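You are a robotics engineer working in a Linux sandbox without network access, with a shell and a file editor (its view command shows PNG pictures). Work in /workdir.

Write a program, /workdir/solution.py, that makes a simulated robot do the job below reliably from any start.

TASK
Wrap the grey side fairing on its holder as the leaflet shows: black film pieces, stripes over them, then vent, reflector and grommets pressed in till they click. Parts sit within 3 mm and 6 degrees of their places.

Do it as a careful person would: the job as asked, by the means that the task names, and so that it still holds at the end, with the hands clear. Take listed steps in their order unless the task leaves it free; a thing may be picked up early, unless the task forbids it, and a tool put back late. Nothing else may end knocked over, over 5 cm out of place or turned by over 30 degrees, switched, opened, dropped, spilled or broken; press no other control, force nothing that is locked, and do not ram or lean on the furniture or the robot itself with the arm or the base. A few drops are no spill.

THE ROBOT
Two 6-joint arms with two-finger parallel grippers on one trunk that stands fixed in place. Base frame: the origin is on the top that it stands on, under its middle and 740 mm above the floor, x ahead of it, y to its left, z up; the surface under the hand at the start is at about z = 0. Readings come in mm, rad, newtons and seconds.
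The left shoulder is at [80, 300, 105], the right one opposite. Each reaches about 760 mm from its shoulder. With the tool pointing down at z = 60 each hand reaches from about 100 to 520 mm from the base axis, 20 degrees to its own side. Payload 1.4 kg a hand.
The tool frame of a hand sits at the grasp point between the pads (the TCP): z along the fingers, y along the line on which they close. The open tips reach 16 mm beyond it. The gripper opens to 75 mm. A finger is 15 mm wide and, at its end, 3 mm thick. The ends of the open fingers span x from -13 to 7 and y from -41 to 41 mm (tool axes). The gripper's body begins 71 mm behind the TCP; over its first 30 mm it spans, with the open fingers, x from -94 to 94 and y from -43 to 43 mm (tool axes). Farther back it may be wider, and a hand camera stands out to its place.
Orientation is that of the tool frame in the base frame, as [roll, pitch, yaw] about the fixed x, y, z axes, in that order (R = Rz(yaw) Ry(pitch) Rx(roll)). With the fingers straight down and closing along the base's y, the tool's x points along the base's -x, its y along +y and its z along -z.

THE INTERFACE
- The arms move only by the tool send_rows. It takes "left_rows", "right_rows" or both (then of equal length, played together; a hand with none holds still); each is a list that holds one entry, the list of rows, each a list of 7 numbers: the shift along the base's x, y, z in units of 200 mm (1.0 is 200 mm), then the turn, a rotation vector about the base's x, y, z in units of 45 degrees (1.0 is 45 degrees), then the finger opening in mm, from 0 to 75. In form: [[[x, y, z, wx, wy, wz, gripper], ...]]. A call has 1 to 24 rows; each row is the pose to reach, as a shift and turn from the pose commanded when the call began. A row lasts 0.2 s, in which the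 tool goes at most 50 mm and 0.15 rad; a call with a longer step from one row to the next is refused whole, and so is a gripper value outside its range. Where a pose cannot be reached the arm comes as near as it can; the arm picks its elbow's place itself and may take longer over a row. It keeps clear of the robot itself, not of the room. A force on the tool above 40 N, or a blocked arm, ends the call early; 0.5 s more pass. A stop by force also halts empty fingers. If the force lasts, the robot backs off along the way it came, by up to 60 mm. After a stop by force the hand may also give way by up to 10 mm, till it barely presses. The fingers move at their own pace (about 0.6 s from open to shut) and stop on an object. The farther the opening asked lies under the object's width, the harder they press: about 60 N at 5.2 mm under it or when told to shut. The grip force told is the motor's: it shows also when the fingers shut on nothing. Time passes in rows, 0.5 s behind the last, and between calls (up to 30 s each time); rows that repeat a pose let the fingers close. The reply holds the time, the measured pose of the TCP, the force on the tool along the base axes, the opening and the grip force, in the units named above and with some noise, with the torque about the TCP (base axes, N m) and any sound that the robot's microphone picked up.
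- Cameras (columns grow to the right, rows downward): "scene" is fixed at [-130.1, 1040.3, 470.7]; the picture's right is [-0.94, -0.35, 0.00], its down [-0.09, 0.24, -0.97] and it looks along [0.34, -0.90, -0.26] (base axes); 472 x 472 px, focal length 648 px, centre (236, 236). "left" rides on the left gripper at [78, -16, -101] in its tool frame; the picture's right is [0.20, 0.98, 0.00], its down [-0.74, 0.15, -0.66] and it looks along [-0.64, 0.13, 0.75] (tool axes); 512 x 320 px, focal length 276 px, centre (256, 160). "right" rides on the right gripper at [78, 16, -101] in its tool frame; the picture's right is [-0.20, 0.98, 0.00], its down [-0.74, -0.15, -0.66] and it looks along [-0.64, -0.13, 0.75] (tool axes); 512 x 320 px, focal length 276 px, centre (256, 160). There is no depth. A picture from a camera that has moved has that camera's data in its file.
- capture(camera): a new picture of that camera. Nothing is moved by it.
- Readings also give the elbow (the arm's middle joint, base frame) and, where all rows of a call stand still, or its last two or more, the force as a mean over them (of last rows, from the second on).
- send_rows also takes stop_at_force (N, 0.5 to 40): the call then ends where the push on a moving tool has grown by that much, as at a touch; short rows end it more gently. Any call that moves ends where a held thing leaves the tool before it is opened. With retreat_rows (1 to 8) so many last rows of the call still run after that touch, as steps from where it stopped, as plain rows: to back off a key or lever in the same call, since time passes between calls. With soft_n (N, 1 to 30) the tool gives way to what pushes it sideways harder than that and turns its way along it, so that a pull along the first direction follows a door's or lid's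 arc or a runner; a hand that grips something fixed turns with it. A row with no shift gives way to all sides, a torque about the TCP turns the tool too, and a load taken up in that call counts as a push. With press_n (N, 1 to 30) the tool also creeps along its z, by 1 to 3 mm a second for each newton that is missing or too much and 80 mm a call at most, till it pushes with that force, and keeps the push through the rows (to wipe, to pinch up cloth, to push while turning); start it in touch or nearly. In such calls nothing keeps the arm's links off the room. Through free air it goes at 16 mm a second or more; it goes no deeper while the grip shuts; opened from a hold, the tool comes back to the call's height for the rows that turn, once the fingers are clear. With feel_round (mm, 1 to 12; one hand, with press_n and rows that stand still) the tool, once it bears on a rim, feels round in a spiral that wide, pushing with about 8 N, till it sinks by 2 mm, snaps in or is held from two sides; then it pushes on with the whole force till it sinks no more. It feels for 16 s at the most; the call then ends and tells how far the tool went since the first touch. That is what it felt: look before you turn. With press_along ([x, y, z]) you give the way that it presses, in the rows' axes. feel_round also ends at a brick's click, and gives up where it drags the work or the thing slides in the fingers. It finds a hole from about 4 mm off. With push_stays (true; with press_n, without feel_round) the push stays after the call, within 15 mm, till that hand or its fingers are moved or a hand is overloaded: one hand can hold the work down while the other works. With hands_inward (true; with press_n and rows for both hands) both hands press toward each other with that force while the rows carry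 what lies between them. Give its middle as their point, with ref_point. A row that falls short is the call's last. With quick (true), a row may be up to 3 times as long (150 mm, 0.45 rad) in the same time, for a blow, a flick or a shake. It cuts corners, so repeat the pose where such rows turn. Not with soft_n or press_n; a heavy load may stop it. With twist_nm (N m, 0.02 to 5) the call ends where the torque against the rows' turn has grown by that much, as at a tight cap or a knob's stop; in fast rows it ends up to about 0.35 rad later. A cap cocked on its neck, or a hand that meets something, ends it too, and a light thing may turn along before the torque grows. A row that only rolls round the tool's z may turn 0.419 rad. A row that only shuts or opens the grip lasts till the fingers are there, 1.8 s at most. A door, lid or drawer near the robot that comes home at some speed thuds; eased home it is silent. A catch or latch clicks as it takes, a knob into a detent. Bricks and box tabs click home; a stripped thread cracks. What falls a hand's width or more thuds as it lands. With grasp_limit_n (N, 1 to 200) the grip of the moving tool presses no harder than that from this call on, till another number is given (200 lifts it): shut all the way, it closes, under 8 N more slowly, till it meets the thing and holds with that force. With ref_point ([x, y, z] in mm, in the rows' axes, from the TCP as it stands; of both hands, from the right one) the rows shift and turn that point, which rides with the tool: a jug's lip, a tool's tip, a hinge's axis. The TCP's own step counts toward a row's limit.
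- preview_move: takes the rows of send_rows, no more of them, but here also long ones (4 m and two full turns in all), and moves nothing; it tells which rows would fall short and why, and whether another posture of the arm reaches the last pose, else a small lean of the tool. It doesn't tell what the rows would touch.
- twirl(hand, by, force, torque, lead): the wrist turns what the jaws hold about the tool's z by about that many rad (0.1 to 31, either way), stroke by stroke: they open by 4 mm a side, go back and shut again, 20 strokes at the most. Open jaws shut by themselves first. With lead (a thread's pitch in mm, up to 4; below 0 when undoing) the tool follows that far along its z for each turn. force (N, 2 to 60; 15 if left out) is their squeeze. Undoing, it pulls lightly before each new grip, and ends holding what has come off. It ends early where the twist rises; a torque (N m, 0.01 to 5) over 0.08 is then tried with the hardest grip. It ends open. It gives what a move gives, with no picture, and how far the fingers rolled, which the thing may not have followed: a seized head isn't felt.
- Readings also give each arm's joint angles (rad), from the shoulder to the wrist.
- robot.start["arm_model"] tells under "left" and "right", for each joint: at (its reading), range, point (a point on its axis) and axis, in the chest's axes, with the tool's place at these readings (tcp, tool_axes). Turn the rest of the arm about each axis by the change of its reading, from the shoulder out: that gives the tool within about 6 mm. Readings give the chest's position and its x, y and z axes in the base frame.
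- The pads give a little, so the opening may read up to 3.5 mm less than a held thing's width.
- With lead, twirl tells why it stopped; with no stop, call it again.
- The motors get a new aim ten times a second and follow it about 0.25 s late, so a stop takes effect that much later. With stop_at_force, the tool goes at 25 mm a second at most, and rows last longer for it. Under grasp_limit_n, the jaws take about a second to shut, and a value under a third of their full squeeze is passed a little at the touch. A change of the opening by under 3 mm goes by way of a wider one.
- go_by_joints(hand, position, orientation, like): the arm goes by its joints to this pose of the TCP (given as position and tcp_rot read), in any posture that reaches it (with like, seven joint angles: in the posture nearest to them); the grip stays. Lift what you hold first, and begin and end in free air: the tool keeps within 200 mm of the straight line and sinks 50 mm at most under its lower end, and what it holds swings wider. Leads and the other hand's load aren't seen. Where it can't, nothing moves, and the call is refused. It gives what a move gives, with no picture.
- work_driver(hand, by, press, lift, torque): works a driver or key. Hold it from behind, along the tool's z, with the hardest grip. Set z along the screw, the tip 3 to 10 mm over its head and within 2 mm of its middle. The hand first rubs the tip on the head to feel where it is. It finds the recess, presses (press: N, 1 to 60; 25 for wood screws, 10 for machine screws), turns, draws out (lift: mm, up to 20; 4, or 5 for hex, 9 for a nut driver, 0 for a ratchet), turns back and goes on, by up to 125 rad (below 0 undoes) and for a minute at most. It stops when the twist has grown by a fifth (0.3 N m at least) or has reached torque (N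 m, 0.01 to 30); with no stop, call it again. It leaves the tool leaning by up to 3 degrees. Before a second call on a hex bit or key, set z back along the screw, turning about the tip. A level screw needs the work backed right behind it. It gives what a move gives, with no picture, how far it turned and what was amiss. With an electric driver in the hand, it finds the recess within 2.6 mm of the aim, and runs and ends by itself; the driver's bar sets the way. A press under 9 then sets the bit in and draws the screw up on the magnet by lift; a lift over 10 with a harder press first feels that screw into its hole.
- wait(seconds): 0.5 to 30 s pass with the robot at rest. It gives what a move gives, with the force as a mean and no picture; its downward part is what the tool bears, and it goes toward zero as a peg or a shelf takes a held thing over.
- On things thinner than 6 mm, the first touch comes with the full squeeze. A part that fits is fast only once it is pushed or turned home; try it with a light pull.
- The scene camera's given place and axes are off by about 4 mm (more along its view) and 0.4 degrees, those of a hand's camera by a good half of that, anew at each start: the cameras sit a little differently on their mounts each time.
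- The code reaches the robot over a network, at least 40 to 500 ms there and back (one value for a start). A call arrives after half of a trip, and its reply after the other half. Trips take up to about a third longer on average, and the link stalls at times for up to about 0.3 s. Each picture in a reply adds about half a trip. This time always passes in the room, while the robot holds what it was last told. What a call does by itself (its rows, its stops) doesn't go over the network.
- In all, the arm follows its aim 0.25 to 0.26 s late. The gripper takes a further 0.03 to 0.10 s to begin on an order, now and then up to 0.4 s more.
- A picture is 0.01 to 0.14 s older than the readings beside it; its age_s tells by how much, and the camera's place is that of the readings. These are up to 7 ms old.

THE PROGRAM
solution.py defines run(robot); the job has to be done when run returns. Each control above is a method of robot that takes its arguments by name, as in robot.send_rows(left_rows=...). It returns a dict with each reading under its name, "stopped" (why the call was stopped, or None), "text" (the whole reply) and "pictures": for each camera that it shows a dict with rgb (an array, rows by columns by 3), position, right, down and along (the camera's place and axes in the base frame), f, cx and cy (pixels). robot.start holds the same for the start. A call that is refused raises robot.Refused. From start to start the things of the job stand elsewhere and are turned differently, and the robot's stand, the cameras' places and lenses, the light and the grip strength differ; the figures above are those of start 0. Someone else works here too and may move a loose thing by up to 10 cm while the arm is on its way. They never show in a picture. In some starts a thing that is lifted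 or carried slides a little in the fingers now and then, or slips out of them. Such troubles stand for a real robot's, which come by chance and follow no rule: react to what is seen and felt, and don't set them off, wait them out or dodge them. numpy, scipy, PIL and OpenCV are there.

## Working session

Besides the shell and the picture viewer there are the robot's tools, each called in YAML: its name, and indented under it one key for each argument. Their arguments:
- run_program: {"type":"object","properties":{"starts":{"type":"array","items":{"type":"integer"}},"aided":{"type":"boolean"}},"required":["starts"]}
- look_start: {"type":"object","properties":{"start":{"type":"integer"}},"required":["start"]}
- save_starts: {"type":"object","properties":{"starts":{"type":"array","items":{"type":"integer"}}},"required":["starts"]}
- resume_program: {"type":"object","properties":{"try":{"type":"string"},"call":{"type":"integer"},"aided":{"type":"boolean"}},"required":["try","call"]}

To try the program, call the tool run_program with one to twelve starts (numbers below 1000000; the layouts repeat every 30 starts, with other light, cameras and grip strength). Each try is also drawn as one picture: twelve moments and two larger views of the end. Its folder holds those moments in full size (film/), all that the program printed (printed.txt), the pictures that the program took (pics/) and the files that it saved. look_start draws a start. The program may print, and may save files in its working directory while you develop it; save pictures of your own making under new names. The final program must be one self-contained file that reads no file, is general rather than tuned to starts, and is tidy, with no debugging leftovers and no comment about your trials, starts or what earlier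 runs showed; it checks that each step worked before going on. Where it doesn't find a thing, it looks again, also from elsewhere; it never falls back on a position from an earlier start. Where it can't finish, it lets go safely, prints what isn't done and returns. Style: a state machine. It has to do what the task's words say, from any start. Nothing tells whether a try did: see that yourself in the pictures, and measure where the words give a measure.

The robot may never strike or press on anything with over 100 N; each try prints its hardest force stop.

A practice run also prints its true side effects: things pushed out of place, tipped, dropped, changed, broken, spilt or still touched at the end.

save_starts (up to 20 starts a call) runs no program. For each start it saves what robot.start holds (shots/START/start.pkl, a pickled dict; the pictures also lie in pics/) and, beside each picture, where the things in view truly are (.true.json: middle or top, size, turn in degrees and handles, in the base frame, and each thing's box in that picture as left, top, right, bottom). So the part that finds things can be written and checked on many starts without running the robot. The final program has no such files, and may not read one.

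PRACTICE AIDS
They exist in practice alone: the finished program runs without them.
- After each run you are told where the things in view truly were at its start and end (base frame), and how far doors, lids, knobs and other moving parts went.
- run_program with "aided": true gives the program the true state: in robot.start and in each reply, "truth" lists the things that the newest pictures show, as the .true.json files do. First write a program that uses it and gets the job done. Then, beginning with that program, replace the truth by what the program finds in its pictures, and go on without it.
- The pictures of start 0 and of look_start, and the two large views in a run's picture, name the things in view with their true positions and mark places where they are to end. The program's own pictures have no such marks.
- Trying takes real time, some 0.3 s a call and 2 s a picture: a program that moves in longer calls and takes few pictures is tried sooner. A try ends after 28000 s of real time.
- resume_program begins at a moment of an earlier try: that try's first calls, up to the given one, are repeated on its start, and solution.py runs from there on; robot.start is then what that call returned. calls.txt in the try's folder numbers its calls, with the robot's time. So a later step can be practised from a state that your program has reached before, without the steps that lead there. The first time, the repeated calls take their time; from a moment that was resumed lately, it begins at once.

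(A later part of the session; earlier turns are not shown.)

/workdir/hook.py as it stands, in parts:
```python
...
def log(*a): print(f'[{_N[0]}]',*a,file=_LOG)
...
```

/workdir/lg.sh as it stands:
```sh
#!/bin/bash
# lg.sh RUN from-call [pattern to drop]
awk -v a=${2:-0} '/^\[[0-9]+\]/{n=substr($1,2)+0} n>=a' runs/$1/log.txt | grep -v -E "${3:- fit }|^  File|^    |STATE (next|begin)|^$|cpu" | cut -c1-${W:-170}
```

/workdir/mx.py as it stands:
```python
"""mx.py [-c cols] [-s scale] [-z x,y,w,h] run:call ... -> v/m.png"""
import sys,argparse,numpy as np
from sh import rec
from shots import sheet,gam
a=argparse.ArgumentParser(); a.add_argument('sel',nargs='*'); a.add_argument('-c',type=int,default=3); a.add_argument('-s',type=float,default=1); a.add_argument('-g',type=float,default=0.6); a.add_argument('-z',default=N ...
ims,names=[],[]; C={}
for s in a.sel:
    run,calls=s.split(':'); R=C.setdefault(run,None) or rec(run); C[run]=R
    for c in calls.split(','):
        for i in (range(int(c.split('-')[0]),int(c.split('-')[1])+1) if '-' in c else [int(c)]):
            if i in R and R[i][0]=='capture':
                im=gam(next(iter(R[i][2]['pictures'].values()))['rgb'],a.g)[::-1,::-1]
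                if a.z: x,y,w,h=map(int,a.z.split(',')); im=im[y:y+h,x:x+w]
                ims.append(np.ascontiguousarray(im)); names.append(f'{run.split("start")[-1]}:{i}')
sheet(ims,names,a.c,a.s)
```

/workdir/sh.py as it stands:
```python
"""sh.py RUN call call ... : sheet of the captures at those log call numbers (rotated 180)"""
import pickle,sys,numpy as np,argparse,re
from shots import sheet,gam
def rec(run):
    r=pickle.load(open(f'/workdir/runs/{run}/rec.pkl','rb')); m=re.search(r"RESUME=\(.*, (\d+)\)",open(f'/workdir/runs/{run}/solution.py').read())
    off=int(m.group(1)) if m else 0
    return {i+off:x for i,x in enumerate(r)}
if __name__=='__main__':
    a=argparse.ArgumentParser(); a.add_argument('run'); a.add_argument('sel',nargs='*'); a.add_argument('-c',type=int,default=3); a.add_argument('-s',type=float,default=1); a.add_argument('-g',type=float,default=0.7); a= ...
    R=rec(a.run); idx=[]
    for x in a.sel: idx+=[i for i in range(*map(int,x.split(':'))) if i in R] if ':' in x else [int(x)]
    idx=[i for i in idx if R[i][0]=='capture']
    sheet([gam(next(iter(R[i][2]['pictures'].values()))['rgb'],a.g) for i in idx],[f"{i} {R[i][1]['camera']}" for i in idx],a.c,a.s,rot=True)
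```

run_program:
  starts: [0,6,20,9,30,35,40,55,61,67,74,86]

```text
start 0: the program ran to its end; ended at 392 s after 199 calls; force stops 0; side effects: wp tail is still touched; picture: runs/046_start0/film.png
truly, at the start (base frame, mm): long black film piece middle [366.0, -440.0, 70.0], turned -175.0 degrees; teal vinyl stripe middle [350.0, -600.0, 70.0], turned -175.0 degrees; tapered black film piece middle [260.0, 109.0, 70.0], turned -12.0 degrees; red vinyl stripe middle [256.0, 271.0, 70.0], turned -12.0 degrees; pointed black film piece middle [242.0, 194.0, 70.0], turned -12.0 degrees; short black film piece middle [321.0, -525.0, 70.0], turned -175.0 degrees; black vent grille middle [477.0, -164.0, 10.0], turned -94.0 degrees; rubber grommet middle [488.0, -302.0, 9.0], turned -144.0 degrees; rubber grommet middle [378.0, -189.0, 9.0], turned 175.0 degrees; liner block middle [305.0, 174.0, 35.0], turned -102.0 degrees; orange felt squeegee middle [95.0, -416.0, 5.0], turned -88.0 degrees; liner block middle [399.0, -511.0, 35.0], turned -85.0 degrees; stepped side panel middle [344.0, -670.0, 64.0], turned -90.0 degrees; stepped side panel middle [344.0, -715.0, 64.0], turned -90.0 degrees; slotted rack middle [335.0, -715.0, 9.0], turned -90.0 degrees; teal header sign middle [335.0, -760.0, 40.0], turned 0.0 degrees
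truly, at the end (base frame, mm): long black film piece middle [234.0, -177.0, 36.0], turned -91.0 degrees; teal vinyl stripe middle [236.0, -180.0, 37.0], turned -93.0 degrees; tapered black film piece middle [260.0, 109.0, 70.0], turned -12.0 degrees; red vinyl stripe middle [256.0, 271.0, 70.0], turned -12.0 degrees; pointed black film piece middle [242.0, 194.0, 70.0], turned -12.0 degrees; short black film piece middle [271.0, -265.0, 51.0], turned -37.0 degrees; black vent grille middle [477.0, -164.0, 10.0], turned -94.0 degrees; orange reflector middle [436.0, -359.0, 10.0], turned -151.0 degrees; rubber grommet middle [488.0, -302.0, 9.0], turned -144.0 degrees; rubber grommet middle [378.0, -189.0, 9.0], turned 175.0 degrees; rubber grommet middle [444.0, 72.0, 9.0], turned 175.0 degrees; grey side fairing middle [268.0, -191.0, 27.0], turned -90.0 degrees; fittings board middle [425.0, -180.0, 8.0], turned -90.0 degrees; orange felt squeegee middle [95.0, -416.0, 5.0], turned -88.0 degrees; liner block middle [399.0, -511.0, 35.0], turned -85.0 degrees; side fairing leaflet middle [619.0, -180.0, 133.0], turned -90.0 degrees
DEV CRASH

start 6: the program ran to its end; ended at 428 s after 203 calls; force stops 0; side effects: none; picture: runs/046_start6/film.png
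truly, at the start (base frame, mm): long black film piece middle [424.0, -256.0, 70.0], turned 174.0 degrees; teal vinyl stripe middle [376.0, -408.0, 70.0], turned 174.0 degrees; tapered black film piece middle [445.0, 241.0, 70.0], turned 5.0 degrees; red vinyl stripe middle [393.0, 398.0, 70.0], turned 5.0 degrees; pointed black film piece middle [399.0, 322.0, 70.0], turned 5.0 degrees; short black film piece middle [364.0, -331.0, 70.0], turned 174.0 degrees; black vent grille middle [355.0, 158.0, 10.0], turned -35.0 degrees; orange reflector middle [225.0, -232.0, 10.0], turned -76.0 degrees; rubber grommet middle [532.0, -121.0, 9.0], turned -19.0 degrees; rubber grommet middle [274.0, -319.0, 18.0], turned -133.0 degrees; liner block middle [441.0, -331.0, 35.0], turned -96.0 degrees; liner block middle [468.0, 321.0, 35.0], turned -85.0 degrees; orange felt squeegee middle [257.0, -331.0, 5.0], turned -100.0 degrees; stepped side panel middle [394.0, -520.0, 64.0], turned -90.0 degrees; grey side fairing middle [318.0, -41.0, 27.0], turned -90.0 degrees; slotted rack middle [385.0, -565.0, 9.0], turned -90.0 degrees
truly, at the end (base frame, mm): long black film piece middle [281.0, -29.0, 35.0], turned -92.0 degrees; teal vinyl stripe middle [291.0, -32.0, 38.0], turned -91.0 degrees; tapered black film piece middle [445.0, 241.0, 70.0], turned 5.0 degrees; red vinyl stripe middle [393.0, 398.0, 70.0], turned 5.0 degrees; short black film piece middle [323.0, -116.0, 33.0], turned -88.0 degrees; black vent grille middle [355.0, 158.0, 10.0], turned -35.0 degrees; orange reflector middle [225.0, -232.0, 10.0], turned -76.0 degrees; rubber grommet middle [521.0, -51.0, 9.0], turned 93.0 degrees; rubber grommet middle [532.0, -121.0, 9.0], turned -19.0 degrees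; rubber grommet middle [274.0, -319.0, 18.0], turned -133.0 degrees; liner block middle [441.0, -330.0, 35.0], turned -96.0 degrees; orange felt squeegee middle [257.0, -331.0, 5.0], turned -100.0 degrees; stepped side panel middle [394.0, -520.0, 64.0], turned -90.0 degrees; liner block middle [468.0, 321.0, 35.0], turned -85.0 degrees; stepped side panel middle [394.0, -565.0, 64.0], turned -90.0 degrees; slotted rack middle [385.0, -565.0, 9.0], turned -90.0 degrees

start 20: the program ran to its end; ended at 375 s after 190 calls; force stops 0; side effects: wp tail is still touched; picture: runs/046_start20/film.png
truly, at the start (base frame, mm): long black film piece middle [393.0, -365.0, 70.0], turned -178.0 degrees; teal vinyl stripe middle [366.0, -524.0, 70.0], turned -178.0 degrees; tapered black film piece middle [393.0, 139.0, 70.0], turned 2.0 degrees; red vinyl stripe middle [351.0, 298.0, 70.0], turned 2.0 degrees; pointed black film piece middle [352.0, 221.0, 70.0], turned 2.0 degrees; short black film piece middle [342.0, -448.0, 70.0], turned -178.0 degrees; black vent grille middle [242.0, 141.0, 10.0], turned -125.0 degrees; rubber grommet middle [237.0, 44.0, 9.0], turned 10.0 degrees; rubber grommet middle [484.0, -80.0, 9.0], turned -161.0 degrees; rubber grommet middle [490.0, -258.0, 9.0], turned -60.0 degrees; liner block middle [422.0, 216.0, 35.0], turned -88.0 degrees; liner block middle [421.0, -438.0, 35.0], turned -88.0 degrees; fittings board middle [425.0, -130.0, 8.0], turned -90.0 degrees; grey side fairing middle [268.0, -141.0, 27.0], turned -90.0 degrees; side fairing leaflet middle [619.0, -130.0, 133.0], turned -90.0 degrees; stepped side panel middle [344.0, -620.0, 64.0], turned -90.0 degrees
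truly, at the end (base frame, mm): long black film piece middle [233.0, -130.0, 36.0], turned -89.0 degrees; teal vinyl stripe middle [238.0, -130.0, 38.0], turned -92.0 degrees; tapered black film piece middle [393.0, 139.0, 70.0], turned 2.0 degrees; red vinyl stripe middle [351.0, 298.0, 70.0], turned 2.0 degrees; pointed black film piece middle [352.0, 221.0, 70.0], turned 2.0 degrees; short black film piece middle [272.0, -211.0, 51.0], turned -89.0 degrees; black vent grille middle [242.0, 141.0, 10.0], turned -125.0 degrees; orange reflector middle [465.0, 46.0, 10.0], turned -161.0 degrees; rubber grommet middle [237.0, 44.0, 9.0], turned 10.0 degrees; rubber grommet middle [484.0, -80.0, 9.0], turned -161.0 degrees; rubber grommet middle [490.0, -258.0, 9.0], turned -60.0 degrees; grey side fairing middle [268.0, -140.0, 27.0], turned -90.0 degrees; fittings board middle [425.0, -130.0, 8.0], turned -90.0 degrees; liner block middle [424.0, -438.0, 35.0], turned -89.0 degrees; side fairing leaflet middle [619.0, -130.0, 133.0], turned -90.0 degrees; stepped side panel middle [344.0, -620.0, 64.0], turned -90.0 degrees
DEV CRASH

start 9: the program ran to its end; ended at 231 s after 112 calls; force stops 0; side effects: wp front is still touched; picture: runs/046_start9/film.png
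truly, at the start (base frame, mm): long black film piece middle [429.0, -144.0, 70.0], turned 176.0 degrees; teal vinyl stripe middle [386.0, -298.0, 70.0], turned 176.0 degrees; tapered black film piece middle [403.0, 302.0, 70.0], turned 32.0 degrees; pointed black film piece middle [331.0, 358.0, 70.0], turned 32.0 degrees; short black film piece middle [371.0, -221.0, 70.0], turned 176.0 degrees; black vent grille middle [540.0, 67.0, 10.0], turned 95.0 degrees; orange reflector middle [427.0, 137.0, 10.0], turned 176.0 degrees; rubber grommet middle [534.0, -70.0, 9.0], turned 76.0 degrees; rubber grommet middle [425.0, 20.0, 9.0], turned -143.0 degrees; rubber grommet middle [315.0, -187.0, 9.0], turned -143.0 degrees; liner block middle [392.0, 385.0, 35.0], turned -58.0 degrees; liner block middle [448.0, -218.0, 35.0], turned -94.0 degrees; stepped side panel middle [394.0, -420.0, 64.0], turned -90.0 degrees; stepped side panel middle [394.0, -465.0, 64.0], turned -90.0 degrees; slotted rack middle [385.0, -465.0, 9.0], turned -90.0 degrees; teal header sign middle [385.0, -510.0, 40.0], turned 0.0 degrees
truly, at the end (base frame, mm): long black film piece middle [271.0, 140.0, 57.0], turned -59.0 degrees; teal vinyl stripe middle [386.0, -298.0, 70.0], turned 176.0 degrees; tapered black film piece middle [403.0, 302.0, 70.0], turned 32.0 degrees; red vinyl stripe middle [290.0, 421.0, 70.0], turned 32.0 degrees; pointed black film piece middle [331.0, 358.0, 70.0], turned 32.0 degrees; short black film piece middle [371.0, -221.0, 70.0], turned 176.0 degrees; black vent grille middle [540.0, 67.0, 10.0], turned 95.0 degrees; orange reflector middle [427.0, 137.0, 10.0], turned 176.0 degrees; rubber grommet middle [534.0, -70.0, 9.0], turned 76.0 degrees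; rubber grommet middle [425.0, 20.0, 9.0], turned -143.0 degrees; rubber grommet middle [315.0, -187.0, 9.0], turned -143.0 degrees; grey side fairing middle [318.0, 58.0, 27.0], turned -90.0 degrees; stepped side panel middle [394.0, -420.0, 64.0], turned -90.0 degrees; stepped side panel middle [394.0, -465.0, 64.0], turned -90.0 degrees; fittings board middle [475.0, 70.0, 8.0], turned -90.0 degrees; teal header sign middle [385.0, -510.0, 40.0], turned 0.0 degrees
DEV CRASH

start 30: the program ran to its end; ended at 432 s after 223 calls; force stops 0; side effects: none; picture: runs/046_start30/film.png
truly, at the start (base frame, mm): long black film piece middle [366.0, -440.0, 70.0], turned -175.0 degrees; teal vinyl stripe middle [350.0, -600.0, 70.0], turned -175.0 degrees; tapered black film piece middle [260.0, 109.0, 70.0], turned -12.0 degrees; pointed black film piece middle [242.0, 194.0, 70.0], turned -12.0 degrees; short black film piece middle [321.0, -525.0, 70.0], turned -175.0 degrees; black vent grille middle [477.0, -164.0, 10.0], turned -94.0 degrees; orange reflector middle [436.0, -359.0, 10.0], turned -151.0 degrees; rubber grommet middle [488.0, -302.0, 9.0], turned -144.0 degrees; rubber grommet middle [378.0, -189.0, 9.0], turned 175.0 degrees; rubber grommet middle [444.0, 72.0, 9.0], turned 175.0 degrees; liner block middle [305.0, 174.0, 35.0], turned -102.0 degrees; orange felt squeegee middle [95.0, -416.0, 5.0], turned -88.0 degrees; liner block middle [399.0, -511.0, 35.0], turned -85.0 degrees; stepped side panel middle [344.0, -670.0, 64.0], turned -90.0 degrees; stepped side panel middle [344.0, -715.0, 64.0], turned -90.0 degrees; slotted rack middle [335.0, -715.0, 9.0], turned -90.0 degrees
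truly, at the end (base frame, mm): long black film piece middle [366.0, -440.0, 70.0], turned -175.0 degrees; teal vinyl stripe middle [350.0, -600.0, 70.0], turned -175.0 degrees; tapered black film piece middle [306.0, -184.0, 35.0], turned -90.0 degrees; red vinyl stripe middle [300.0, -185.0, 38.0], turned -88.0 degrees; pointed black film piece middle [264.0, -95.0, 34.0], turned -89.0 degrees; short black film piece middle [321.0, -525.0, 70.0], turned -175.0 degrees; black vent grille middle [477.0, -164.0, 10.0], turned -94.0 degrees; orange reflector middle [436.0, -359.0, 10.0], turned -151.0 degrees; rubber grommet middle [488.0, -302.0, 9.0], turned -144.0 degrees; rubber grommet middle [378.0, -189.0, 9.0], turned 175.0 degrees; liner block middle [399.0, -511.0, 35.0], turned -85.0 degrees; liner block middle [305.0, 175.0, 35.0], turned -102.0 degrees; grey side fairing middle [267.0, -191.0, 27.0], turned -90.0 degrees; fittings board middle [425.0, -180.0, 8.0], turned -90.0 degrees; orange felt squeegee middle [95.0, -416.0, 5.0], turned -88.0 degrees; stepped side panel middle [344.0, -670.0, 64.0], turned -90.0 degrees

start 35: the program ran to its end; ended at 488 s after 207 calls; force stops 0; side effects: none; picture: runs/046_start35/film.png
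truly, at the start (base frame, mm): long black film piece middle [414.0, -321.0, 70.0], turned 179.0 degrees; teal vinyl stripe middle [378.0, -477.0, 70.0], turned 179.0 degrees; tapered black film piece middle [398.0, 191.0, 70.0], turned 11.0 degrees; red vinyl stripe middle [330.0, 342.0, 70.0], turned 11.0 degrees; pointed black film piece middle [344.0, 268.0, 70.0], turned 11.0 degrees; short black film piece middle [359.0, -400.0, 70.0], turned 179.0 degrees; black vent grille middle [475.0, 15.0, 19.0], turned -90.0 degrees; orange reflector middle [421.0, 109.0, 10.0], turned -58.0 degrees; rubber grommet middle [540.0, 35.0, 9.0], turned 143.0 degrees; rubber grommet middle [427.0, 19.0, 9.0], turned 96.0 degrees; rubber grommet middle [390.0, -252.0, 9.0], turned 103.0 degrees; liner block middle [413.0, 273.0, 35.0], turned -79.0 degrees; liner block middle [437.0, -394.0, 35.0], turned -91.0 degrees; orange felt squeegee middle [212.0, -309.0, 5.0], turned -84.0 degrees; grey side fairing middle [318.0, -91.0, 27.0], turned -90.0 degrees; fittings board middle [475.0, -80.0, 8.0], turned -90.0 degrees
truly, at the end (base frame, mm): long black film piece middle [414.0, -321.0, 70.0], turned 179.0 degrees; teal vinyl stripe middle [378.0, -477.0, 70.0], turned 179.0 degrees; tapered black film piece middle [356.0, -85.0, 36.0], turned -89.0 degrees; red vinyl stripe middle [351.0, -84.0, 37.0], turned -91.0 degrees; pointed black film piece middle [314.0, 6.0, 34.0], turned -89.0 degrees; short black film piece middle [359.0, -400.0, 70.0], turned 179.0 degrees; black vent grille middle [475.0, 15.0, 19.0], turned -90.0 degrees; orange reflector middle [421.0, 109.0, 10.0], turned -58.0 degrees; rubber grommet middle [540.0, 35.0, 9.0], turned 143.0 degrees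; rubber grommet middle [427.0, 19.0, 9.0], turned 96.0 degrees; rubber grommet middle [390.0, -252.0, 9.0], turned 103.0 degrees; liner block middle [437.0, -394.0, 35.0], turned -91.0 degrees; liner block middle [414.0, 274.0, 35.0], turned -79.0 degrees; orange felt squeegee middle [212.0, -309.0, 5.0], turned -84.0 degrees; stepped side panel middle [394.0, -570.0, 64.0], turned -90.0 degrees; stepped side panel middle [394.0, -615.0, 64.0], turned -90.0 degrees

start 40: the program ran to its end; ended at 439 s after 214 calls; force stops 0; side effects: none; picture: runs/046_start40/film.png
truly, at the start (base frame, mm): long black film piece middle [417.0, -307.0, 70.0], turned 178.0 degrees; teal vinyl stripe middle [379.0, -462.0, 70.0], turned 178.0 degrees; tapered black film piece middle [411.0, 183.0, 70.0], turned 3.0 degrees; red vinyl stripe middle [366.0, 342.0, 70.0], turned 3.0 degrees; pointed black film piece middle [368.0, 265.0, 70.0], turned 3.0 degrees; short black film piece middle [361.0, -385.0, 70.0], turned 178.0 degrees; black vent grille middle [471.0, 17.0, 19.0], turned -88.0 degrees; orange reflector middle [310.0, -297.0, 10.0], turned -82.0 degrees; rubber grommet middle [284.0, 161.0, 9.0], turned 66.0 degrees; rubber grommet middle [349.0, 90.0, 9.0], turned 14.0 degrees; rubber grommet middle [543.0, -177.0, 9.0], turned -139.0 degrees; liner block middle [438.0, 261.0, 35.0], turned -87.0 degrees; liner block middle [439.0, -380.0, 35.0], turned -92.0 degrees; grey side fairing middle [318.0, -91.0, 27.0], turned -90.0 degrees; fittings board middle [475.0, -78.0, 8.0], turned -88.0 degrees; stepped side panel middle [394.0, -570.0, 64.0], turned -90.0 degrees
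truly, at the end (base frame, mm): long black film piece middle [417.0, -307.0, 70.0], turned 178.0 degrees; teal vinyl stripe middle [379.0, -462.0, 70.0], turned 178.0 degrees; tapered black film piece middle [355.0, -84.0, 36.0], turned -89.0 degrees; red vinyl stripe middle [350.0, -83.0, 38.0], turned -90.0 degrees; pointed black film piece middle [314.0, 5.0, 34.0], turned -89.0 degrees; short black film piece middle [361.0, -385.0, 70.0], turned 178.0 degrees; black vent grille middle [471.0, 17.0, 19.0], turned -88.0 degrees; orange reflector middle [310.0, -297.0, 10.0], turned -82.0 degrees; rubber grommet middle [284.0, 161.0, 9.0], turned 66.0 degrees; rubber grommet middle [349.0, 90.0, 9.0], turned 14.0 degrees; rubber grommet middle [543.0, -177.0, 9.0], turned -139.0 degrees; liner block middle [439.0, -380.0, 35.0], turned -92.0 degrees; liner block middle [437.0, 261.0, 35.0], turned -87.0 degrees; orange felt squeegee middle [215.0, -329.0, 5.0], turned -99.0 degrees; stepped side panel middle [394.0, -570.0, 64.0], turned -90.0 degrees; stepped side panel middle [394.0, -615.0, 64.0], turned -90.0 degrees

start 55: the program ran to its end; ended at 467 s after 215 calls; force stops 0; side effects: none; picture: runs/046_start55/film.png
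truly, at the start (base frame, mm): long black film piece middle [433.0, -267.0, 70.0], turned 176.0 degrees; teal vinyl stripe middle [391.0, -421.0, 70.0], turned 176.0 degrees; tapered black film piece middle [376.0, 271.0, 70.0], turned 36.0 degrees; red vinyl stripe middle [255.0, 380.0, 70.0], turned 36.0 degrees; pointed black film piece middle [300.0, 321.0, 70.0], turned 36.0 degrees; short black film piece middle [375.0, -344.0, 70.0], turned 176.0 degrees; black vent grille middle [475.0, 65.0, 19.0], turned -90.0 degrees; orange reflector middle [286.0, 145.0, 10.0], turned -24.0 degrees; rubber grommet middle [435.0, -56.0, 9.0], turned 91.0 degrees; rubber grommet middle [248.0, -240.0, 9.0], turned -100.0 degrees; liner block middle [359.0, 352.0, 35.0], turned -54.0 degrees; liner block middle [453.0, -341.0, 35.0], turned -94.0 degrees; orange felt squeegee middle [221.0, -327.0, 5.0], turned -112.0 degrees; stepped side panel middle [394.0, -520.0, 64.0], turned -90.0 degrees; stepped side panel middle [394.0, -565.0, 64.0], turned -90.0 degrees; grey side fairing middle [318.0, -41.0, 27.0], turned -90.0 degrees
truly, at the end (base frame, mm): long black film piece middle [433.0, -267.0, 70.0], turned 176.0 degrees; teal vinyl stripe middle [391.0, -421.0, 70.0], turned 176.0 degrees; tapered black film piece middle [426.0, 59.0, 20.0], turned -123.0 degrees; red vinyl stripe middle [350.0, -35.0, 38.0], turned -91.0 degrees; pointed black film piece middle [315.0, 55.0, 34.0], turned -90.0 degrees; short black film piece middle [375.0, -344.0, 70.0], turned 176.0 degrees; black vent grille middle [475.0, 65.0, 19.0], turned -90.0 degrees; orange reflector middle [286.0, 145.0, 10.0], turned -24.0 degrees; rubber grommet middle [528.0, -203.0, 9.0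], turned -18.0 degrees; rubber grommet middle [435.0, -56.0, 9.0], turned 91.0 degrees; rubber grommet middle [248.0, -240.0, 9.0], turned -100.0 degrees; liner block middle [360.0, 353.0, 35.0], turned -54.0 degrees; liner block middle [453.0, -341.0, 35.0], turned -94.0 degrees; stepped side panel middle [394.0, -520.0, 64.0], turned -90.0 degrees; orange felt squeegee middle [221.0, -327.0, 5.0], turned -112.0 degrees; stepped side panel middle [394.0, -565.0, 64.0], turned -90.0 degrees

start 61: the program ran to its end; ended at 499 s after 228 calls; force stops 0; side effects: none; picture: runs/046_start61/film.png
truly, at the start (base frame, mm): long black film piece middle [424.0, -187.0, 70.0], turned -177.0 degrees; teal vinyl stripe middle [401.0, -346.0, 70.0], turned -177.0 degrees; tapered black film piece middle [387.0, 330.0, 70.0], turned -18.0 degrees; red vinyl stripe middle [400.0, 491.0, 70.0], turned -18.0 degrees; pointed black film piece middle [380.0, 416.0, 70.0], turned -18.0 degrees; short black film piece middle [375.0, -270.0, 70.0], turned -177.0 degrees; black vent grille middle [536.0, 139.0, 10.0], turned 104.0 degrees; orange reflector middle [250.0, -118.0, 10.0], turned -18.0 degrees; rubber grommet middle [237.0, -228.0, 13.0], turned 106.0 degrees; rubber grommet middle [536.0, -78.0, 9.0], turned -60.0 degrees; liner block middle [453.0, -259.0, 35.0], turned -87.0 degrees; liner block middle [439.0, 390.0, 35.0], turned -108.0 degrees; stepped side panel middle [394.0, -420.0, 64.0], turned -90.0 degrees; stepped side panel middle [394.0, -465.0, 64.0], turned -90.0 degrees; orange felt squeegee middle [244.0, -243.0, 5.0], turned -82.0 degrees; slotted rack middle [385.0, -465.0, 9.0], turned -90.0 degrees
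truly, at the end (base frame, mm): long black film piece middle [278.0, 73.0, 34.0], turned -85.0 degrees; teal vinyl stripe middle [400.0, -346.0, 70.0], turned -177.0 degrees; tapered black film piece middle [387.0, 330.0, 70.0], turned -18.0 degrees; red vinyl stripe middle [400.0, 491.0, 70.0], turned -18.0 degrees; pointed black film piece middle [315.0, 155.0, 34.0], turned -89.0 degrees; short black film piece middle [323.0, -18.0, 33.0], turned -88.0 degrees; black vent grille middle [536.0, 139.0, 10.0], turned 104.0 degrees; orange reflector middle [250.0, -118.0, 10.0], turned -18.0 degrees; rubber grommet middle [329.0, -137.0, 9.0], turned -169.0 degrees; rubber grommet middle [536.0, -78.0, 9.0], turned -60.0 degrees; stepped side panel middle [394.0, -420.0, 64.0], turned -90.0 degrees; liner block middle [439.0, 391.0, 35.0], turned -108.0 degrees; stepped side panel middle [394.0, -465.0, 64.0], turned -90.0 degrees; teal header sign middle [385.0, -510.0, 40.0], turned 0.0 degrees; slotted rack middle [385.0, -465.0, 9.0], turned -90.0 degrees; liner block middle [452.0, -259.0, 35.0], turned -87.0 degrees

start 67: the program ran to its end; ended at 464 s after 215 calls; force stops 0; side effects: none; picture: runs/046_start67/film.png
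truly, at the start (base frame, mm): long black film piece middle [424.0, -469.0, 70.0], turned -178.0 degrees; teal vinyl stripe middle [399.0, -628.0, 70.0], turned -178.0 degrees; tapered black film piece middle [409.0, 34.0, 70.0], turned -8.0 degrees; red vinyl stripe middle [395.0, 196.0, 70.0], turned -8.0 degrees; short black film piece middle [374.0, -552.0, 70.0], turned -178.0 degrees; black vent grille middle [204.0, -28.0, 10.0], turned -113.0 degrees; orange reflector middle [541.0, -348.0, 10.0], turned 128.0 degrees; rubber grommet middle [324.0, -55.0, 9.0], turned -87.0 degrees; rubber grommet middle [236.0, -619.0, 9.0], turned -32.0 degrees; rubber grommet middle [535.0, -220.0, 9.0], turned 40.0 degrees; orange felt squeegee middle [146.0, -462.0, 5.0], turned -124.0 degrees; liner block middle [450.0, 102.0, 35.0], turned -98.0 degrees; cross screwdriver middle [300.0, 478.0, 15.0], turned 0.0 degrees; liner block middle [452.0, -542.0, 35.0], turned -88.0 degrees; stepped side panel middle [394.0, -720.0, 64.0], turned -90.0 degrees; slotted rack middle [385.0, -765.0, 9.0], turned -90.0 degrees
truly, at the end (base frame, mm): long black film piece middle [279.0, -228.0, 34.0], turned -92.0 degrees; teal vinyl stripe middle [397.0, -627.0, 70.0], turned -178.0 degrees; red vinyl stripe middle [394.0, 196.0, 70.0], turned -8.0 degrees; pointed black film piece middle [314.0, -146.0, 34.0], turned -89.0 degrees; short black film piece middle [323.0, -319.0, 33.0], turned -88.0 degrees; black vent grille middle [204.0, -28.0, 10.0], turned -113.0 degrees; orange reflector middle [541.0, -348.0, 10.0], turned 128.0 degrees; rubber grommet middle [324.0, -55.0, 9.0], turned -87.0 degrees; rubber grommet middle [535.0, -220.0, 9.0], turned 40.0 degrees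; grey side fairing middle [318.0, -242.0, 27.0], turned -90.0 degrees; liner block middle [452.0, -541.0, 35.0], turned -88.0 degrees; orange felt squeegee middle [146.0, -462.0, 5.0], turned -124.0 degrees; fittings board middle [475.0, -230.0, 8.0], turned -90.0 degrees; liner block middle [449.0, 103.0, 35.0], turned -98.0 degrees; stepped side panel middle [394.0, -720.0, 64.0], turned -90.0 degrees; side fairing leaflet middle [669.0, -230.0, 133.0], turned -90.0 degrees

start 74: the program ran to its end; ended at 53 s after 29 calls; force stops 0; side effects: none; picture: runs/046_start74/film.png
truly, at the start (base frame, mm): long black film piece middle [402.0, -257.0, 70.0], turned 178.0 degrees; teal vinyl stripe middle [365.0, -412.0, 70.0], turned 178.0 degrees; tapered black film piece middle [380.0, 236.0, 70.0], turned -13.0 degrees; red vinyl stripe middle [380.0, 398.0, 70.0], turned -13.0 degrees; pointed black film piece middle [365.0, 321.0, 70.0], turned -13.0 degrees; short black film piece middle [346.0, -336.0, 70.0], turned 178.0 degrees; black vent grille middle [525.0, -13.0, 10.0], turned 93.0 degrees; orange reflector middle [538.0, 114.0, 10.0], turned 80.0 degrees; rubber grommet middle [537.0, -161.0, 9.0], turned 155.0 degrees; rubber grommet middle [403.0, 137.0, 9.0], turned 83.0 degrees; rubber grommet middle [538.0, -113.0, 9.0], turned 156.0 degrees; liner block middle [426.0, 301.0, 35.0], turned -103.0 degrees; liner block middle [424.0, -330.0, 35.0], turned -92.0 degrees; orange felt squeegee middle [259.0, -367.0, 5.0], turned -77.0 degrees; stepped side panel middle [394.0, -520.0, 64.0], turned -90.0 degrees; stepped side panel middle [394.0, -565.0, 64.0], turned -90.0 degrees
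truly, at the end (base frame, mm): long black film piece middle [402.0, -257.0, 70.0], turned 178.0 degrees; teal vinyl stripe middle [365.0, -412.0, 70.0], turned 178.0 degrees; tapered black film piece middle [380.0, 236.0, 70.0], turned -13.0 degrees; red vinyl stripe middle [380.0, 398.0, 70.0], turned -13.0 degrees; pointed black film piece middle [365.0, 321.0, 70.0], turned -13.0 degrees; short black film piece middle [346.0, -336.0, 70.0], turned 178.0 degrees; black vent grille middle [525.0, -13.0, 10.0], turned 93.0 degrees; orange reflector middle [538.0, 114.0, 10.0], turned 80.0 degrees; rubber grommet middle [537.0, -161.0, 9.0], turned 155.0 degrees; rubber grommet middle [403.0, 137.0, 9.0], turned 83.0 degrees; rubber grommet middle [538.0, -113.0, 9.0], turned 156.0 degrees; grey side fairing middle [318.0, -41.0, 27.0], turned -90.0 degrees; liner block middle [426.0, 301.0, 35.0], turned -103.0 degrees; fittings board middle [475.0, -30.0, 8.0], turned -90.0 degrees; liner block middle [424.0, -330.0, 35.0], turned -92.0 degrees; orange felt squeegee middle [259.0, -367.0, 5.0], turned -77.0 degrees
DEV CRASH

start 86: the program ran to its end; ended at 514 s after 214 calls; force stops 0; side effects: none; picture: runs/046_start86/film.png
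truly, at the start (base frame, mm): long black film piece middle [413.0, -241.0, 70.0], turned 177.0 degrees; teal vinyl stripe middle [372.0, -396.0, 70.0], turned 177.0 degrees; tapered black film piece middle [357.0, 302.0, 70.0], turned 21.0 degrees; red vinyl stripe middle [265.0, 439.0, 70.0], turned 21.0 degrees; pointed black film piece middle [293.0, 370.0, 70.0], turned 21.0 degrees; short black film piece middle [356.0, -319.0, 70.0], turned 177.0 degrees; black vent grille middle [427.0, -18.0, 11.0], turned -90.0 degrees; orange reflector middle [451.0, 227.0, 10.0], turned 77.0 degrees; rubber grommet middle [539.0, -127.0, 9.0], turned -23.0 degrees; rubber grommet middle [229.0, -302.0, 18.0], turned -47.0 degrees; liner block middle [434.0, -315.0, 35.0], turned -93.0 degrees; liner block middle [359.0, 386.0, 35.0], turned -69.0 degrees; stepped side panel middle [394.0, -470.0, 64.0], turned -90.0 degrees; stepped side panel middle [394.0, -515.0, 64.0], turned -90.0 degrees; orange felt squeegee middle [198.0, -274.0, 5.0], turned -73.0 degrees; slotted rack middle [385.0, -515.0, 9.0], turned -90.0 degrees
truly, at the end (base frame, mm): long black film piece middle [281.0, 22.0, 35.0], turned -91.0 degrees; teal vinyl stripe middle [371.0, -395.0, 70.0], turned 176.0 degrees; tapered black film piece middle [357.0, 302.0, 70.0], turned 21.0 degrees; red vinyl stripe middle [265.0, 439.0, 70.0], turned 21.0 degrees; pointed black film piece middle [315.0, 105.0, 34.0], turned -91.0 degrees; short black film piece middle [323.0, -66.0, 34.0], turned -90.0 degrees; black vent grille middle [427.0, -18.0, 11.0], turned -90.0 degrees; orange reflector middle [451.0, 227.0, 10.0], turned 77.0 degrees; rubber grommet middle [539.0, -127.0, 9.0], turned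 -23.0 degrees; rubber grommet middle [311.0, -189.0, 9.0], turned 166.0 degrees; liner block middle [359.0, 386.0, 35.0], turned -69.0 degrees; stepped side panel middle [394.0, -470.0, 64.0], turned -90.0 degrees; liner block middle [433.0, -315.0, 35.0], turned -94.0 degrees; stepped side panel middle [394.0, -515.0, 64.0], turned -90.0 degrees; slotted rack middle [385.0, -515.0, 9.0], turned -90.0 degrees; orange felt squeegee middle [198.0, -274.0, 5.0], turned -73.0 degrees
```

```bash
cd /workdir && cat > fs.sh <<'E'
#!/bin/bash
# fs.sh RUN : film summary
for d in runs/$1_*; do echo "== $d"; grep -E "FINAL|Trouble|Error|Refused|rock_loose|lags|let_go|FAILED|  ! |dab .* 1 off" $d/log.txt | grep -v "raise" | cut -c1-${W:-150}; done
E
chmod +x fs.sh; ./fs.sh 046
```

```text
== runs/046_start0
[68] lags [3, 1, 2, 2, 1, 1]
[90] dab left 1 off [ 2.98 -0.34 -0.77] lean 15 force [-3.2 -1.   5.1]
[93] let_go lag [0.01 0.05 0.52] helper [ 17.93   5.25 -18.83]
[111] FINAL long film x y deg [ 1.79 -1.38 -1.6 ] corner 4.1
[129] lags [2, 1, 0, 1, 3, 2]
[151] dab left 1 off [ 1.99  0.51 -0.24] lean 30 force [-2.1  0.3  5.5]
[154] let_go lag [-1.29  0.36  0.1 ] helper [ 28.15  11.06 -31.31]
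[167] FINAL teal stripe x y deg [-0.38  3.92 -3.62] corner 7.2
[180] rock_loose True lag 0.5
[188] lags [9, 0, 1, 1, 1, 1]
[193] measure FAILED
[195] measure FAILED
[197] measure FAILED
[199] measure FAILED
<run_path>.Trouble: the short film is not to be seen on the fairing
== runs/046_start20
[62] rock_loose True lag 1.6
[69] lags [4, 13, 3, 2, 1, 1]
[93] dab left 1 off [ 3.71 -0.69 -1.04] lean 15 force [-1.2  0.7  4.7]
[96] let_go lag [-1.53  0.66  0.06] helper [ 14.69   4.   -15.95]
[114] FINAL long film x y deg [-1.63 -1.69  1.1 ] corner 4.0
[131] lags [1, 1, 0, 1, 0, 1]
[146] dab left 1 off [ 1.16 -2.76 -0.97] lean 30 force [-2.5 -2.   4.4]
[149] let_go lag [-0.48  0.84  0.41] helper [ 22.03   9.55 -24.34]
[160] FINAL teal stripe x y deg [-1.09  1.57 -1.97] corner 3.7
[173] rock_loose True lag 0.2
[181] lags [9, 0, 1, 2, 2, 1]
<run_path>.Trouble: the left arm cannot reach the short film
== runs/046_start30
[67] lags [3, 2, 2, 1, 2, 1]
[93] dab right 1 off [ 0.38 -2.87 -1.68] lean 15 force [2.7 0.  4.9]
[96] let_go lag [-0.23 -0.54  2.3 ] helper [  4.22 -10.71 -11.68]
[115] FINAL tapered film x y deg [-2.47 -1.01 -0.01] corner 2.7
[132] lags [1, 1, 1, 1, 2, 1]
[151] dab right 1 off [ 1.5  -2.23 -1.14] lean 15 force [2.6 0.5 5.6]
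[154] let_go lag [ 0.99 -1.56  5.71] helper [  5.26  -8.45 -10.44]
[167] FINAL red stripe x y deg [-1.9  -0.26  1.67] corner 2.6
[185] lags [0, 1, 0, 1, 0, 0]
[200] dab right 1 off [ 2.36  0.82 -1.43] lean 30 force [-2.2  1.5  3.7]
[203] let_go lag [-2.73 -0.44 -0.41] helper [  7.98  -0.53 -12.96]
[220] measure FAILED
[222] FINAL pointed film x y deg [-0.62  0.04  0.53] corner 1.3
== runs/046_start35
[67] lags [1, 1, 1, 2, 0, 1]
[79] dab right 1 off [ 0.62 -2.92 -1.69] lean 15 force [2.2 0.8 3.4]
[82] let_go lag [ 0.08 -1.23  1.78] helper [  9.07  -7.06 -14.58]
[101] FINAL tapered film x y deg [-1.59 -0.58  0.91] corner 2.8
[117] lags [0, 1, 2, 0, 2, 0]
[134] dab right 1 off [ 0.28 -1.48 -1.7 ] lean 15 force [2.6 0.7 7. ]
[137] let_go lag [ 0.05 -0.95  3.02] helper [  9.12  -5.89 -12.92]
[148] FINAL red stripe x y deg [-2.6   1.02 -1.76] corner 3.4
[167] lags [1, 0, 1, 2, 3, 1]
[184] dab right 1 off [ 2.53 -0.59 -1.51] lean 30 force [1.2 1.4 7.4]
[187] let_go lag [ 0.73 -0.07  2.15] helper [ 13.68  -6.45 -22.74]
[204] measure FAILED
[206] FINAL pointed film x y deg [-1.33  0.33  0.41] corner 1.9
== runs/046_start40
[63] rock_loose True lag 1.3
[65] rock_loose True lag 2.5
[71] lags [5, 20, 7, 5, 3, 2]
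[92] dab right 1 off [ 1.02 -2.09 -0.34] lean 15 force [4.8 0.5 7.3]
[95] let_go lag [-0.17 -1.57  2.73] helper [  7.29  -8.55 -15.85]
[113] FINAL tapered film x y deg [-2.56 -1.15  0.97] corner 3.6
[130] lags [2, 0, 0, 0, 0, 0]
[146] dab right 1 off [ 1.02 -1.26 -0.06] lean 15 force [3.3 0.1 4.7]
[149] let_go lag [ 0.08 -0.37  0.94] helper [  8.7   -9.2  -16.85]
[161] FINAL red stripe x y deg [-3.63  0.57 -0.38] corner 3.8
[179] lags [1, 1, 1, 2, 1, 2]
[194] dab right 1 off [ 1.73  0.11 -0.1 ] lean 30 force [-0.7  2.3  5.7]
[197] let_go lag [0.33 0.13 1.36] helper [ 12.57  -5.36 -23.98]
[213] FINAL pointed film x y deg [-0.53 -0.06  0.79] corner 1.1
== runs/046_start55
[66] lags [2, 1, 0, 1, 3, 2]
[85] dab right 1 off [ 0.93 -1.47 -1.2 ] lean 15 force [-0.3  0.6  3.7]
[88] let_go lag [ 0.11 -0.58  0.97] helper [  7.73  -5.21 -14.46]
[105] measure FAILED
[107] measure FAILED
[109] FINAL tapered film x y deg [-0.32 -1.48 -1.05] corner 2.9
[127] lags [0, 1, 3, 3, 3, 3]
[142] dab right 1 off [ 1.12 -1.68 -1.91] lean 15 force [2.3 1.1 4.2]
[145] let_go lag [0.05 0.74 2.04] helper [  8.13  -2.84 -13.25]
[157] FINAL red stripe x y deg [-1.65 -0.32 -0.77] corner 1.9
[175] lags [0, 1, 1, 0, 1, 1]
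[195] dab right 1 off [ 0.54 -1.23 -2.06] lean 30 force [0.2 2.  6.7]
[198] let_go lag [0.17 0.25 1.54] helper [  9.77 -12.43 -24.6 ]
[214] FINAL pointed film x y deg [-1.44 -0.51  0.42] corner 1.9
== runs/046_start6
[63] rock_loose True lag 1.7
[70] lags [4, 18, 3, 1, 3, 0]
[86] dab left 1 off [1.41 0.05 0.72] lean 0 force [-1.2 -0.8  3.5]
[89] let_go lag [-0.71 -0.15  0.34] helper [ 8.19  2.93 -9.81]
[107] FINAL long film x y deg [-1.19  1.1  -1.52] corner 3.7
[125] lags [1, 1, 0, 1, 0, 1]
[135] dab left 1 off [ 1.21 -0.54  0.62] lean 0 force [-0.9 -1.3  6.4]
[138] let_go lag [-1.07  0.17 -0.37] helper [ 10.59   3.86 -11.67]
[150] FINAL teal stripe x y deg [-2.97 -0.81 -1.02] corner 3.4
[162] rock_loose True lag 2.3
[170] lags [7, 3, 1, 0, 1, 0]
[184] dab left 1 off [ 0.41  0.92 -2.06] lean 45 force [ 0.6 -3.4  5.1]
[187] let_go lag [ 0.83 -0.42  2.46] helper [ 23.03  15.63 -46.25]
[202] FINAL short film x y deg [-0.79 -0.69  2.25] corner 3.3
== runs/046_start61
[69] lags [4, 2, 2, 2, 2, 1]
[90] dab right 1 off [ 2.41  0.66 -2.26] lean 45 force [0.3 3.2 5.4]
[93] let_go lag [-0.49 -0.25  1.31] helper [ 19.27 -13.32 -43.25]
[107] FINAL pointed film x y deg [-0.6  -0.79  0.38] corner 2.7
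[120] rock_loose True lag 1.7
[122] rock_loose True lag 1.5
[129] lags [11, 6, 3, 2, 1, 1]
[142] dab left 1 off [ 0.94 -0.05 -2.96] lean 58 force [-0.2 -2.3  5.1]
[145] let_go lag [ 0.93 -1.1   1.15] helper [ 15.89  19.33 -42.03]
[161] FINAL short film x y deg [-1.74 -0.78  2.21] corner 3.4
[179] lags [0, 1, 0, 1, 1, 0]
[205] dab left 1 off [2.1  0.28 0.21] lean 0 force [-0.5 -0.6  2.4]
[208] let_go lag [-0.81 -0.12  2.78] helper [ 4.85  2.88 -5.98]
[227] FINAL long film x y deg [3.15 4.89 4.92] corner 12.3
== runs/046_start67
[65] lags [0, 0, 0, 1, 1, 3]
[80] dab right 1 off [ 1.47 -1.58 -0.55] lean 15 force [1.5 1.3 4.3]
[83] let_go lag [ 0.14 -0.86 -0.4 ] helper [  7.94  -4.62 -12.13]
[99] measure FAILED
[101] FINAL pointed film x y deg [-0.44 -0.92  0.96] corner 2.0
[114] rock_loose True lag 0.3
[122] lags [9, 1, 0, 1, 1, 1]
[136] dab left 1 off [ 0.85  0.14 -4.13] lean 45 force [-1.3  3.5  3.6]
[139] let_go lag [-0.43  0.63 -1.17] helper [ 20.52   9.32 -57.59]
[161] FINAL short film x y deg [-2.38 -0.73  1.08] corner 3.4
[179] lags [4, 2, 1, 3, 3, 1]
[191] dab left 1 off [ 1.09  0.24 -1.12] lean 15 force [-0.9 -0.9  5. ]
[194] let_go lag [-0.24 -0.32  1.07] helper [ 20.19   6.   -22.92]
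[214] FINAL long film x y deg [ 1.14  3.89 -2.84] corner 8.5
== runs/046_start74
<run_path>.Trouble: the right arm finds no free way
== runs/046_start86
[70] lags [1, 1, 0, 3, 1, 1]
[85] dab right 1 off [ 0.72 -0.87 -0.51] lean 30 force [0.8 3.  6.1]
[88] let_go lag [0.05 0.41 1.37] helper [ 11.91 -13.58 -29.94]
[105] FINAL pointed film x y deg [-1.08 -0.47 -0.66] corner 1.6
[118] rock_loose True lag 0.2
[126] lags [7, 2, 1, 1, 0, 0]
[137] dab left 1 off [ 1.26  0.77 -1.58] lean 45 force [-0.4 -2.4  5.8]
[140] let_go lag [0.2  0.05 0.21] helper [ 20.52  17.67 -43.31]
[155] FINAL short film x y deg [-0.22 -0.59  0.4 ] corner 1.8
[169] rock_loose True lag 1.5
[176] lags [5, 18, 5, 4, 3, 1]
[192] dab left 1 off [ 1.12 -1.96 -1.61] lean 0 force [-1.7 -0.7  3.8]
[195] let_go lag [-0.95 -0.62  0.59] helper [ 6.46  3.85 -6.13]
[213] FINAL long film x y deg [ 0.04  1.63 -0.71] corner 3.4
== runs/046_start9
[66] lags [2, 3, 1, 2, 1, 1]
[85] dab left 1 off [ 0.46 -1.38  0.06] lean 0 force [-2.  -0.8  5. ]
[88] let_go lag [-0.45  0.42  0.64] helper [ 5.84  3.32 -6.32]
[106] measure FAILED
[108] measure FAILED
[110] measure FAILED
[112] measure FAILED
<run_path>.Trouble: the long film is not to be seen on the fairing
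```

```bash
cd /workdir && W=150 ./lg.sh 046_start9 66 | head -60; python3 mx.py -c 3 046_start9:70-112
```

```text
[66] lags [2, 3, 1, 2, 1, 1]
[66] STATE carry long film t 130.8
[68] STATE land long film t 135.8
[72] meas S0.35 r0 tip  -1.8   1.5 tab  -3.6   1.2  -2.0 hd  0.6 sl 27 off [0. 0. 0.] skew 20 F
[74] meas S0.00 r1 tip  -0.6   1.9 tab  -2.8   2.0  -2.6 hd  0.3 sl 11 off [ 1.8 -0.6  0. ] skew 20 F
[76] meas S0.00 r2 tip  -1.6   0.1 tab  -2.1  -0.2  -1.0 hd  0.1 sl 11 off [ 2.1 -1.5  0. ] skew 20 F
[78] meas S0.00 r3 tip  -2.0  -0.0 tab  -2.1  -0.0  -1.5 hd -0.2 sl 10 off [ 3.  -1.4  0. ] skew 20 F
[80] meas S0.00 r4 tip  -1.0  -1.2 tab  -1.2  -1.1  -1.5 hd -0.1 sl 10 off [ 4.1 -1.6  0. ] skew 20 F
[82] meas S0.00 r5 tip  -0.8  -0.5 tab  -0.8  -0.4  -1.3 hd -0.2 sl 10 off [ 4.6 -0.9  0. ] skew 20 F
[82] STATE pin long film t 158.7
[85] dab left 1 off [ 0.46 -1.38  0.06] lean 0 force [-2.  -0.8  5. ]
[88] let_go lag [-0.45  0.42  0.64] helper [ 5.84  3.32 -6.32]
[90] STATE smooth long film t 169.6
[103] dab left 25 off [ 4.23 -0.28  1.17] lean 0 force [-1.2  1.2  6.4]
[104] STATE check long film t 218.1
[106] measure FAILED
[108] measure FAILED
[110] measure FAILED
[112] measure FAILED
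[112] Traceback (most recent call last):
<run_path>.Trouble: the long film is not to be seen on the fairing
```

View /workdir/v/m.png

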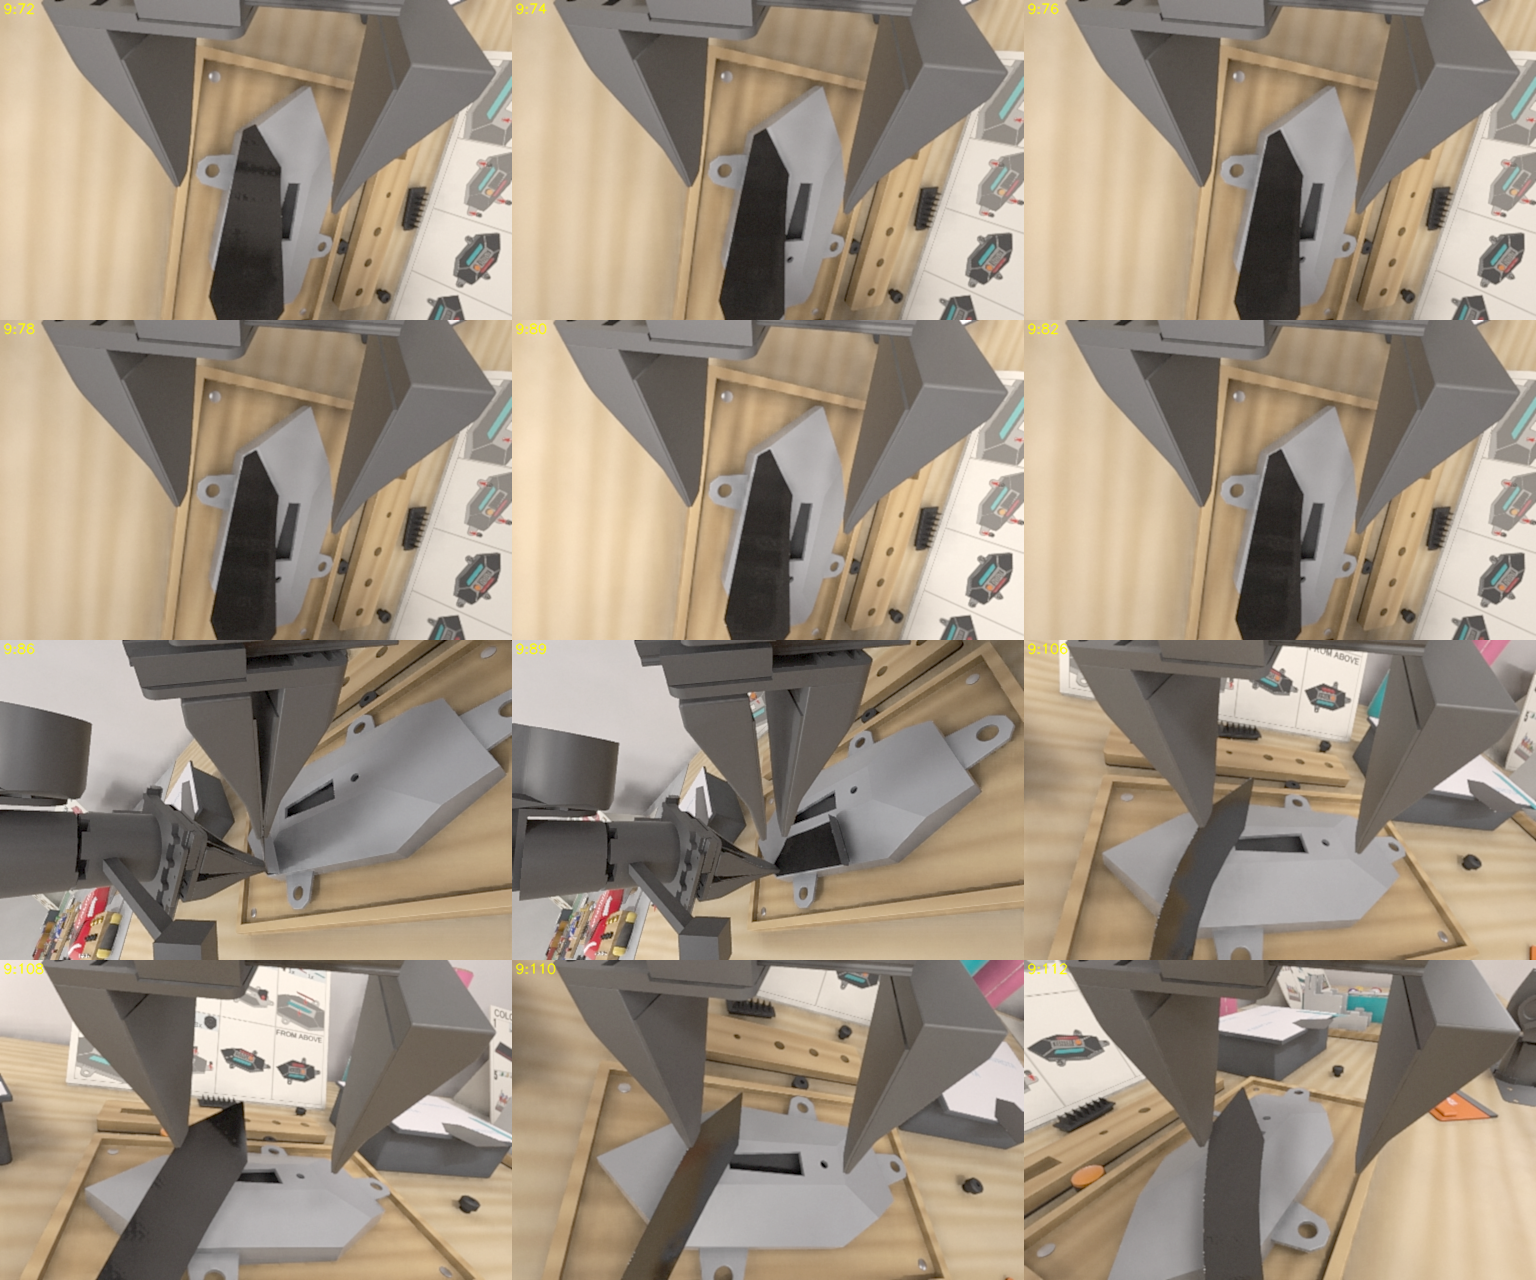

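```bash
cd /workdir && python3 mx.py -c 2 -s 3 -z 150,120,250,180 046_start9:86,89 046_start61:206,209 046_start67:192,195 && ls runs/046_start9/film && sed -n '83,104p' runs/046_start9/calls.txt | cut -c1-150
```

```text
00_0s.png
01_15s.png
02_35s.png
03_48s.png
04_69s.png
05_82s.png
06_113s.png
07_126s.png
08_157s.png
09_174s.png
10_215s.png
11_231s.png
83 162.1 s send_rows
84 163.3 s send_rows
85 164.9 s send_rows
86 165.0 s capture
87 166.3 s send_rows
88 167.9 s send_rows
89 167.9 s capture
90 169.6 s send_rows
91 172.7 s send_rows
92 173.9 s send_rows
93 175.1 s send_rows
94 176.2 s send_rows
95 181.1 s send_rows
96 185.9 s send_rows
97 190.7 s send_rows
98 195.5 s send_rows
99 200.2 s send_rows
100 205.0 s send_rows
101 209.9 s send_rows
102 214.7 s send_rows
103 216.3 s send_rows
104 218.1 s send_rows
```

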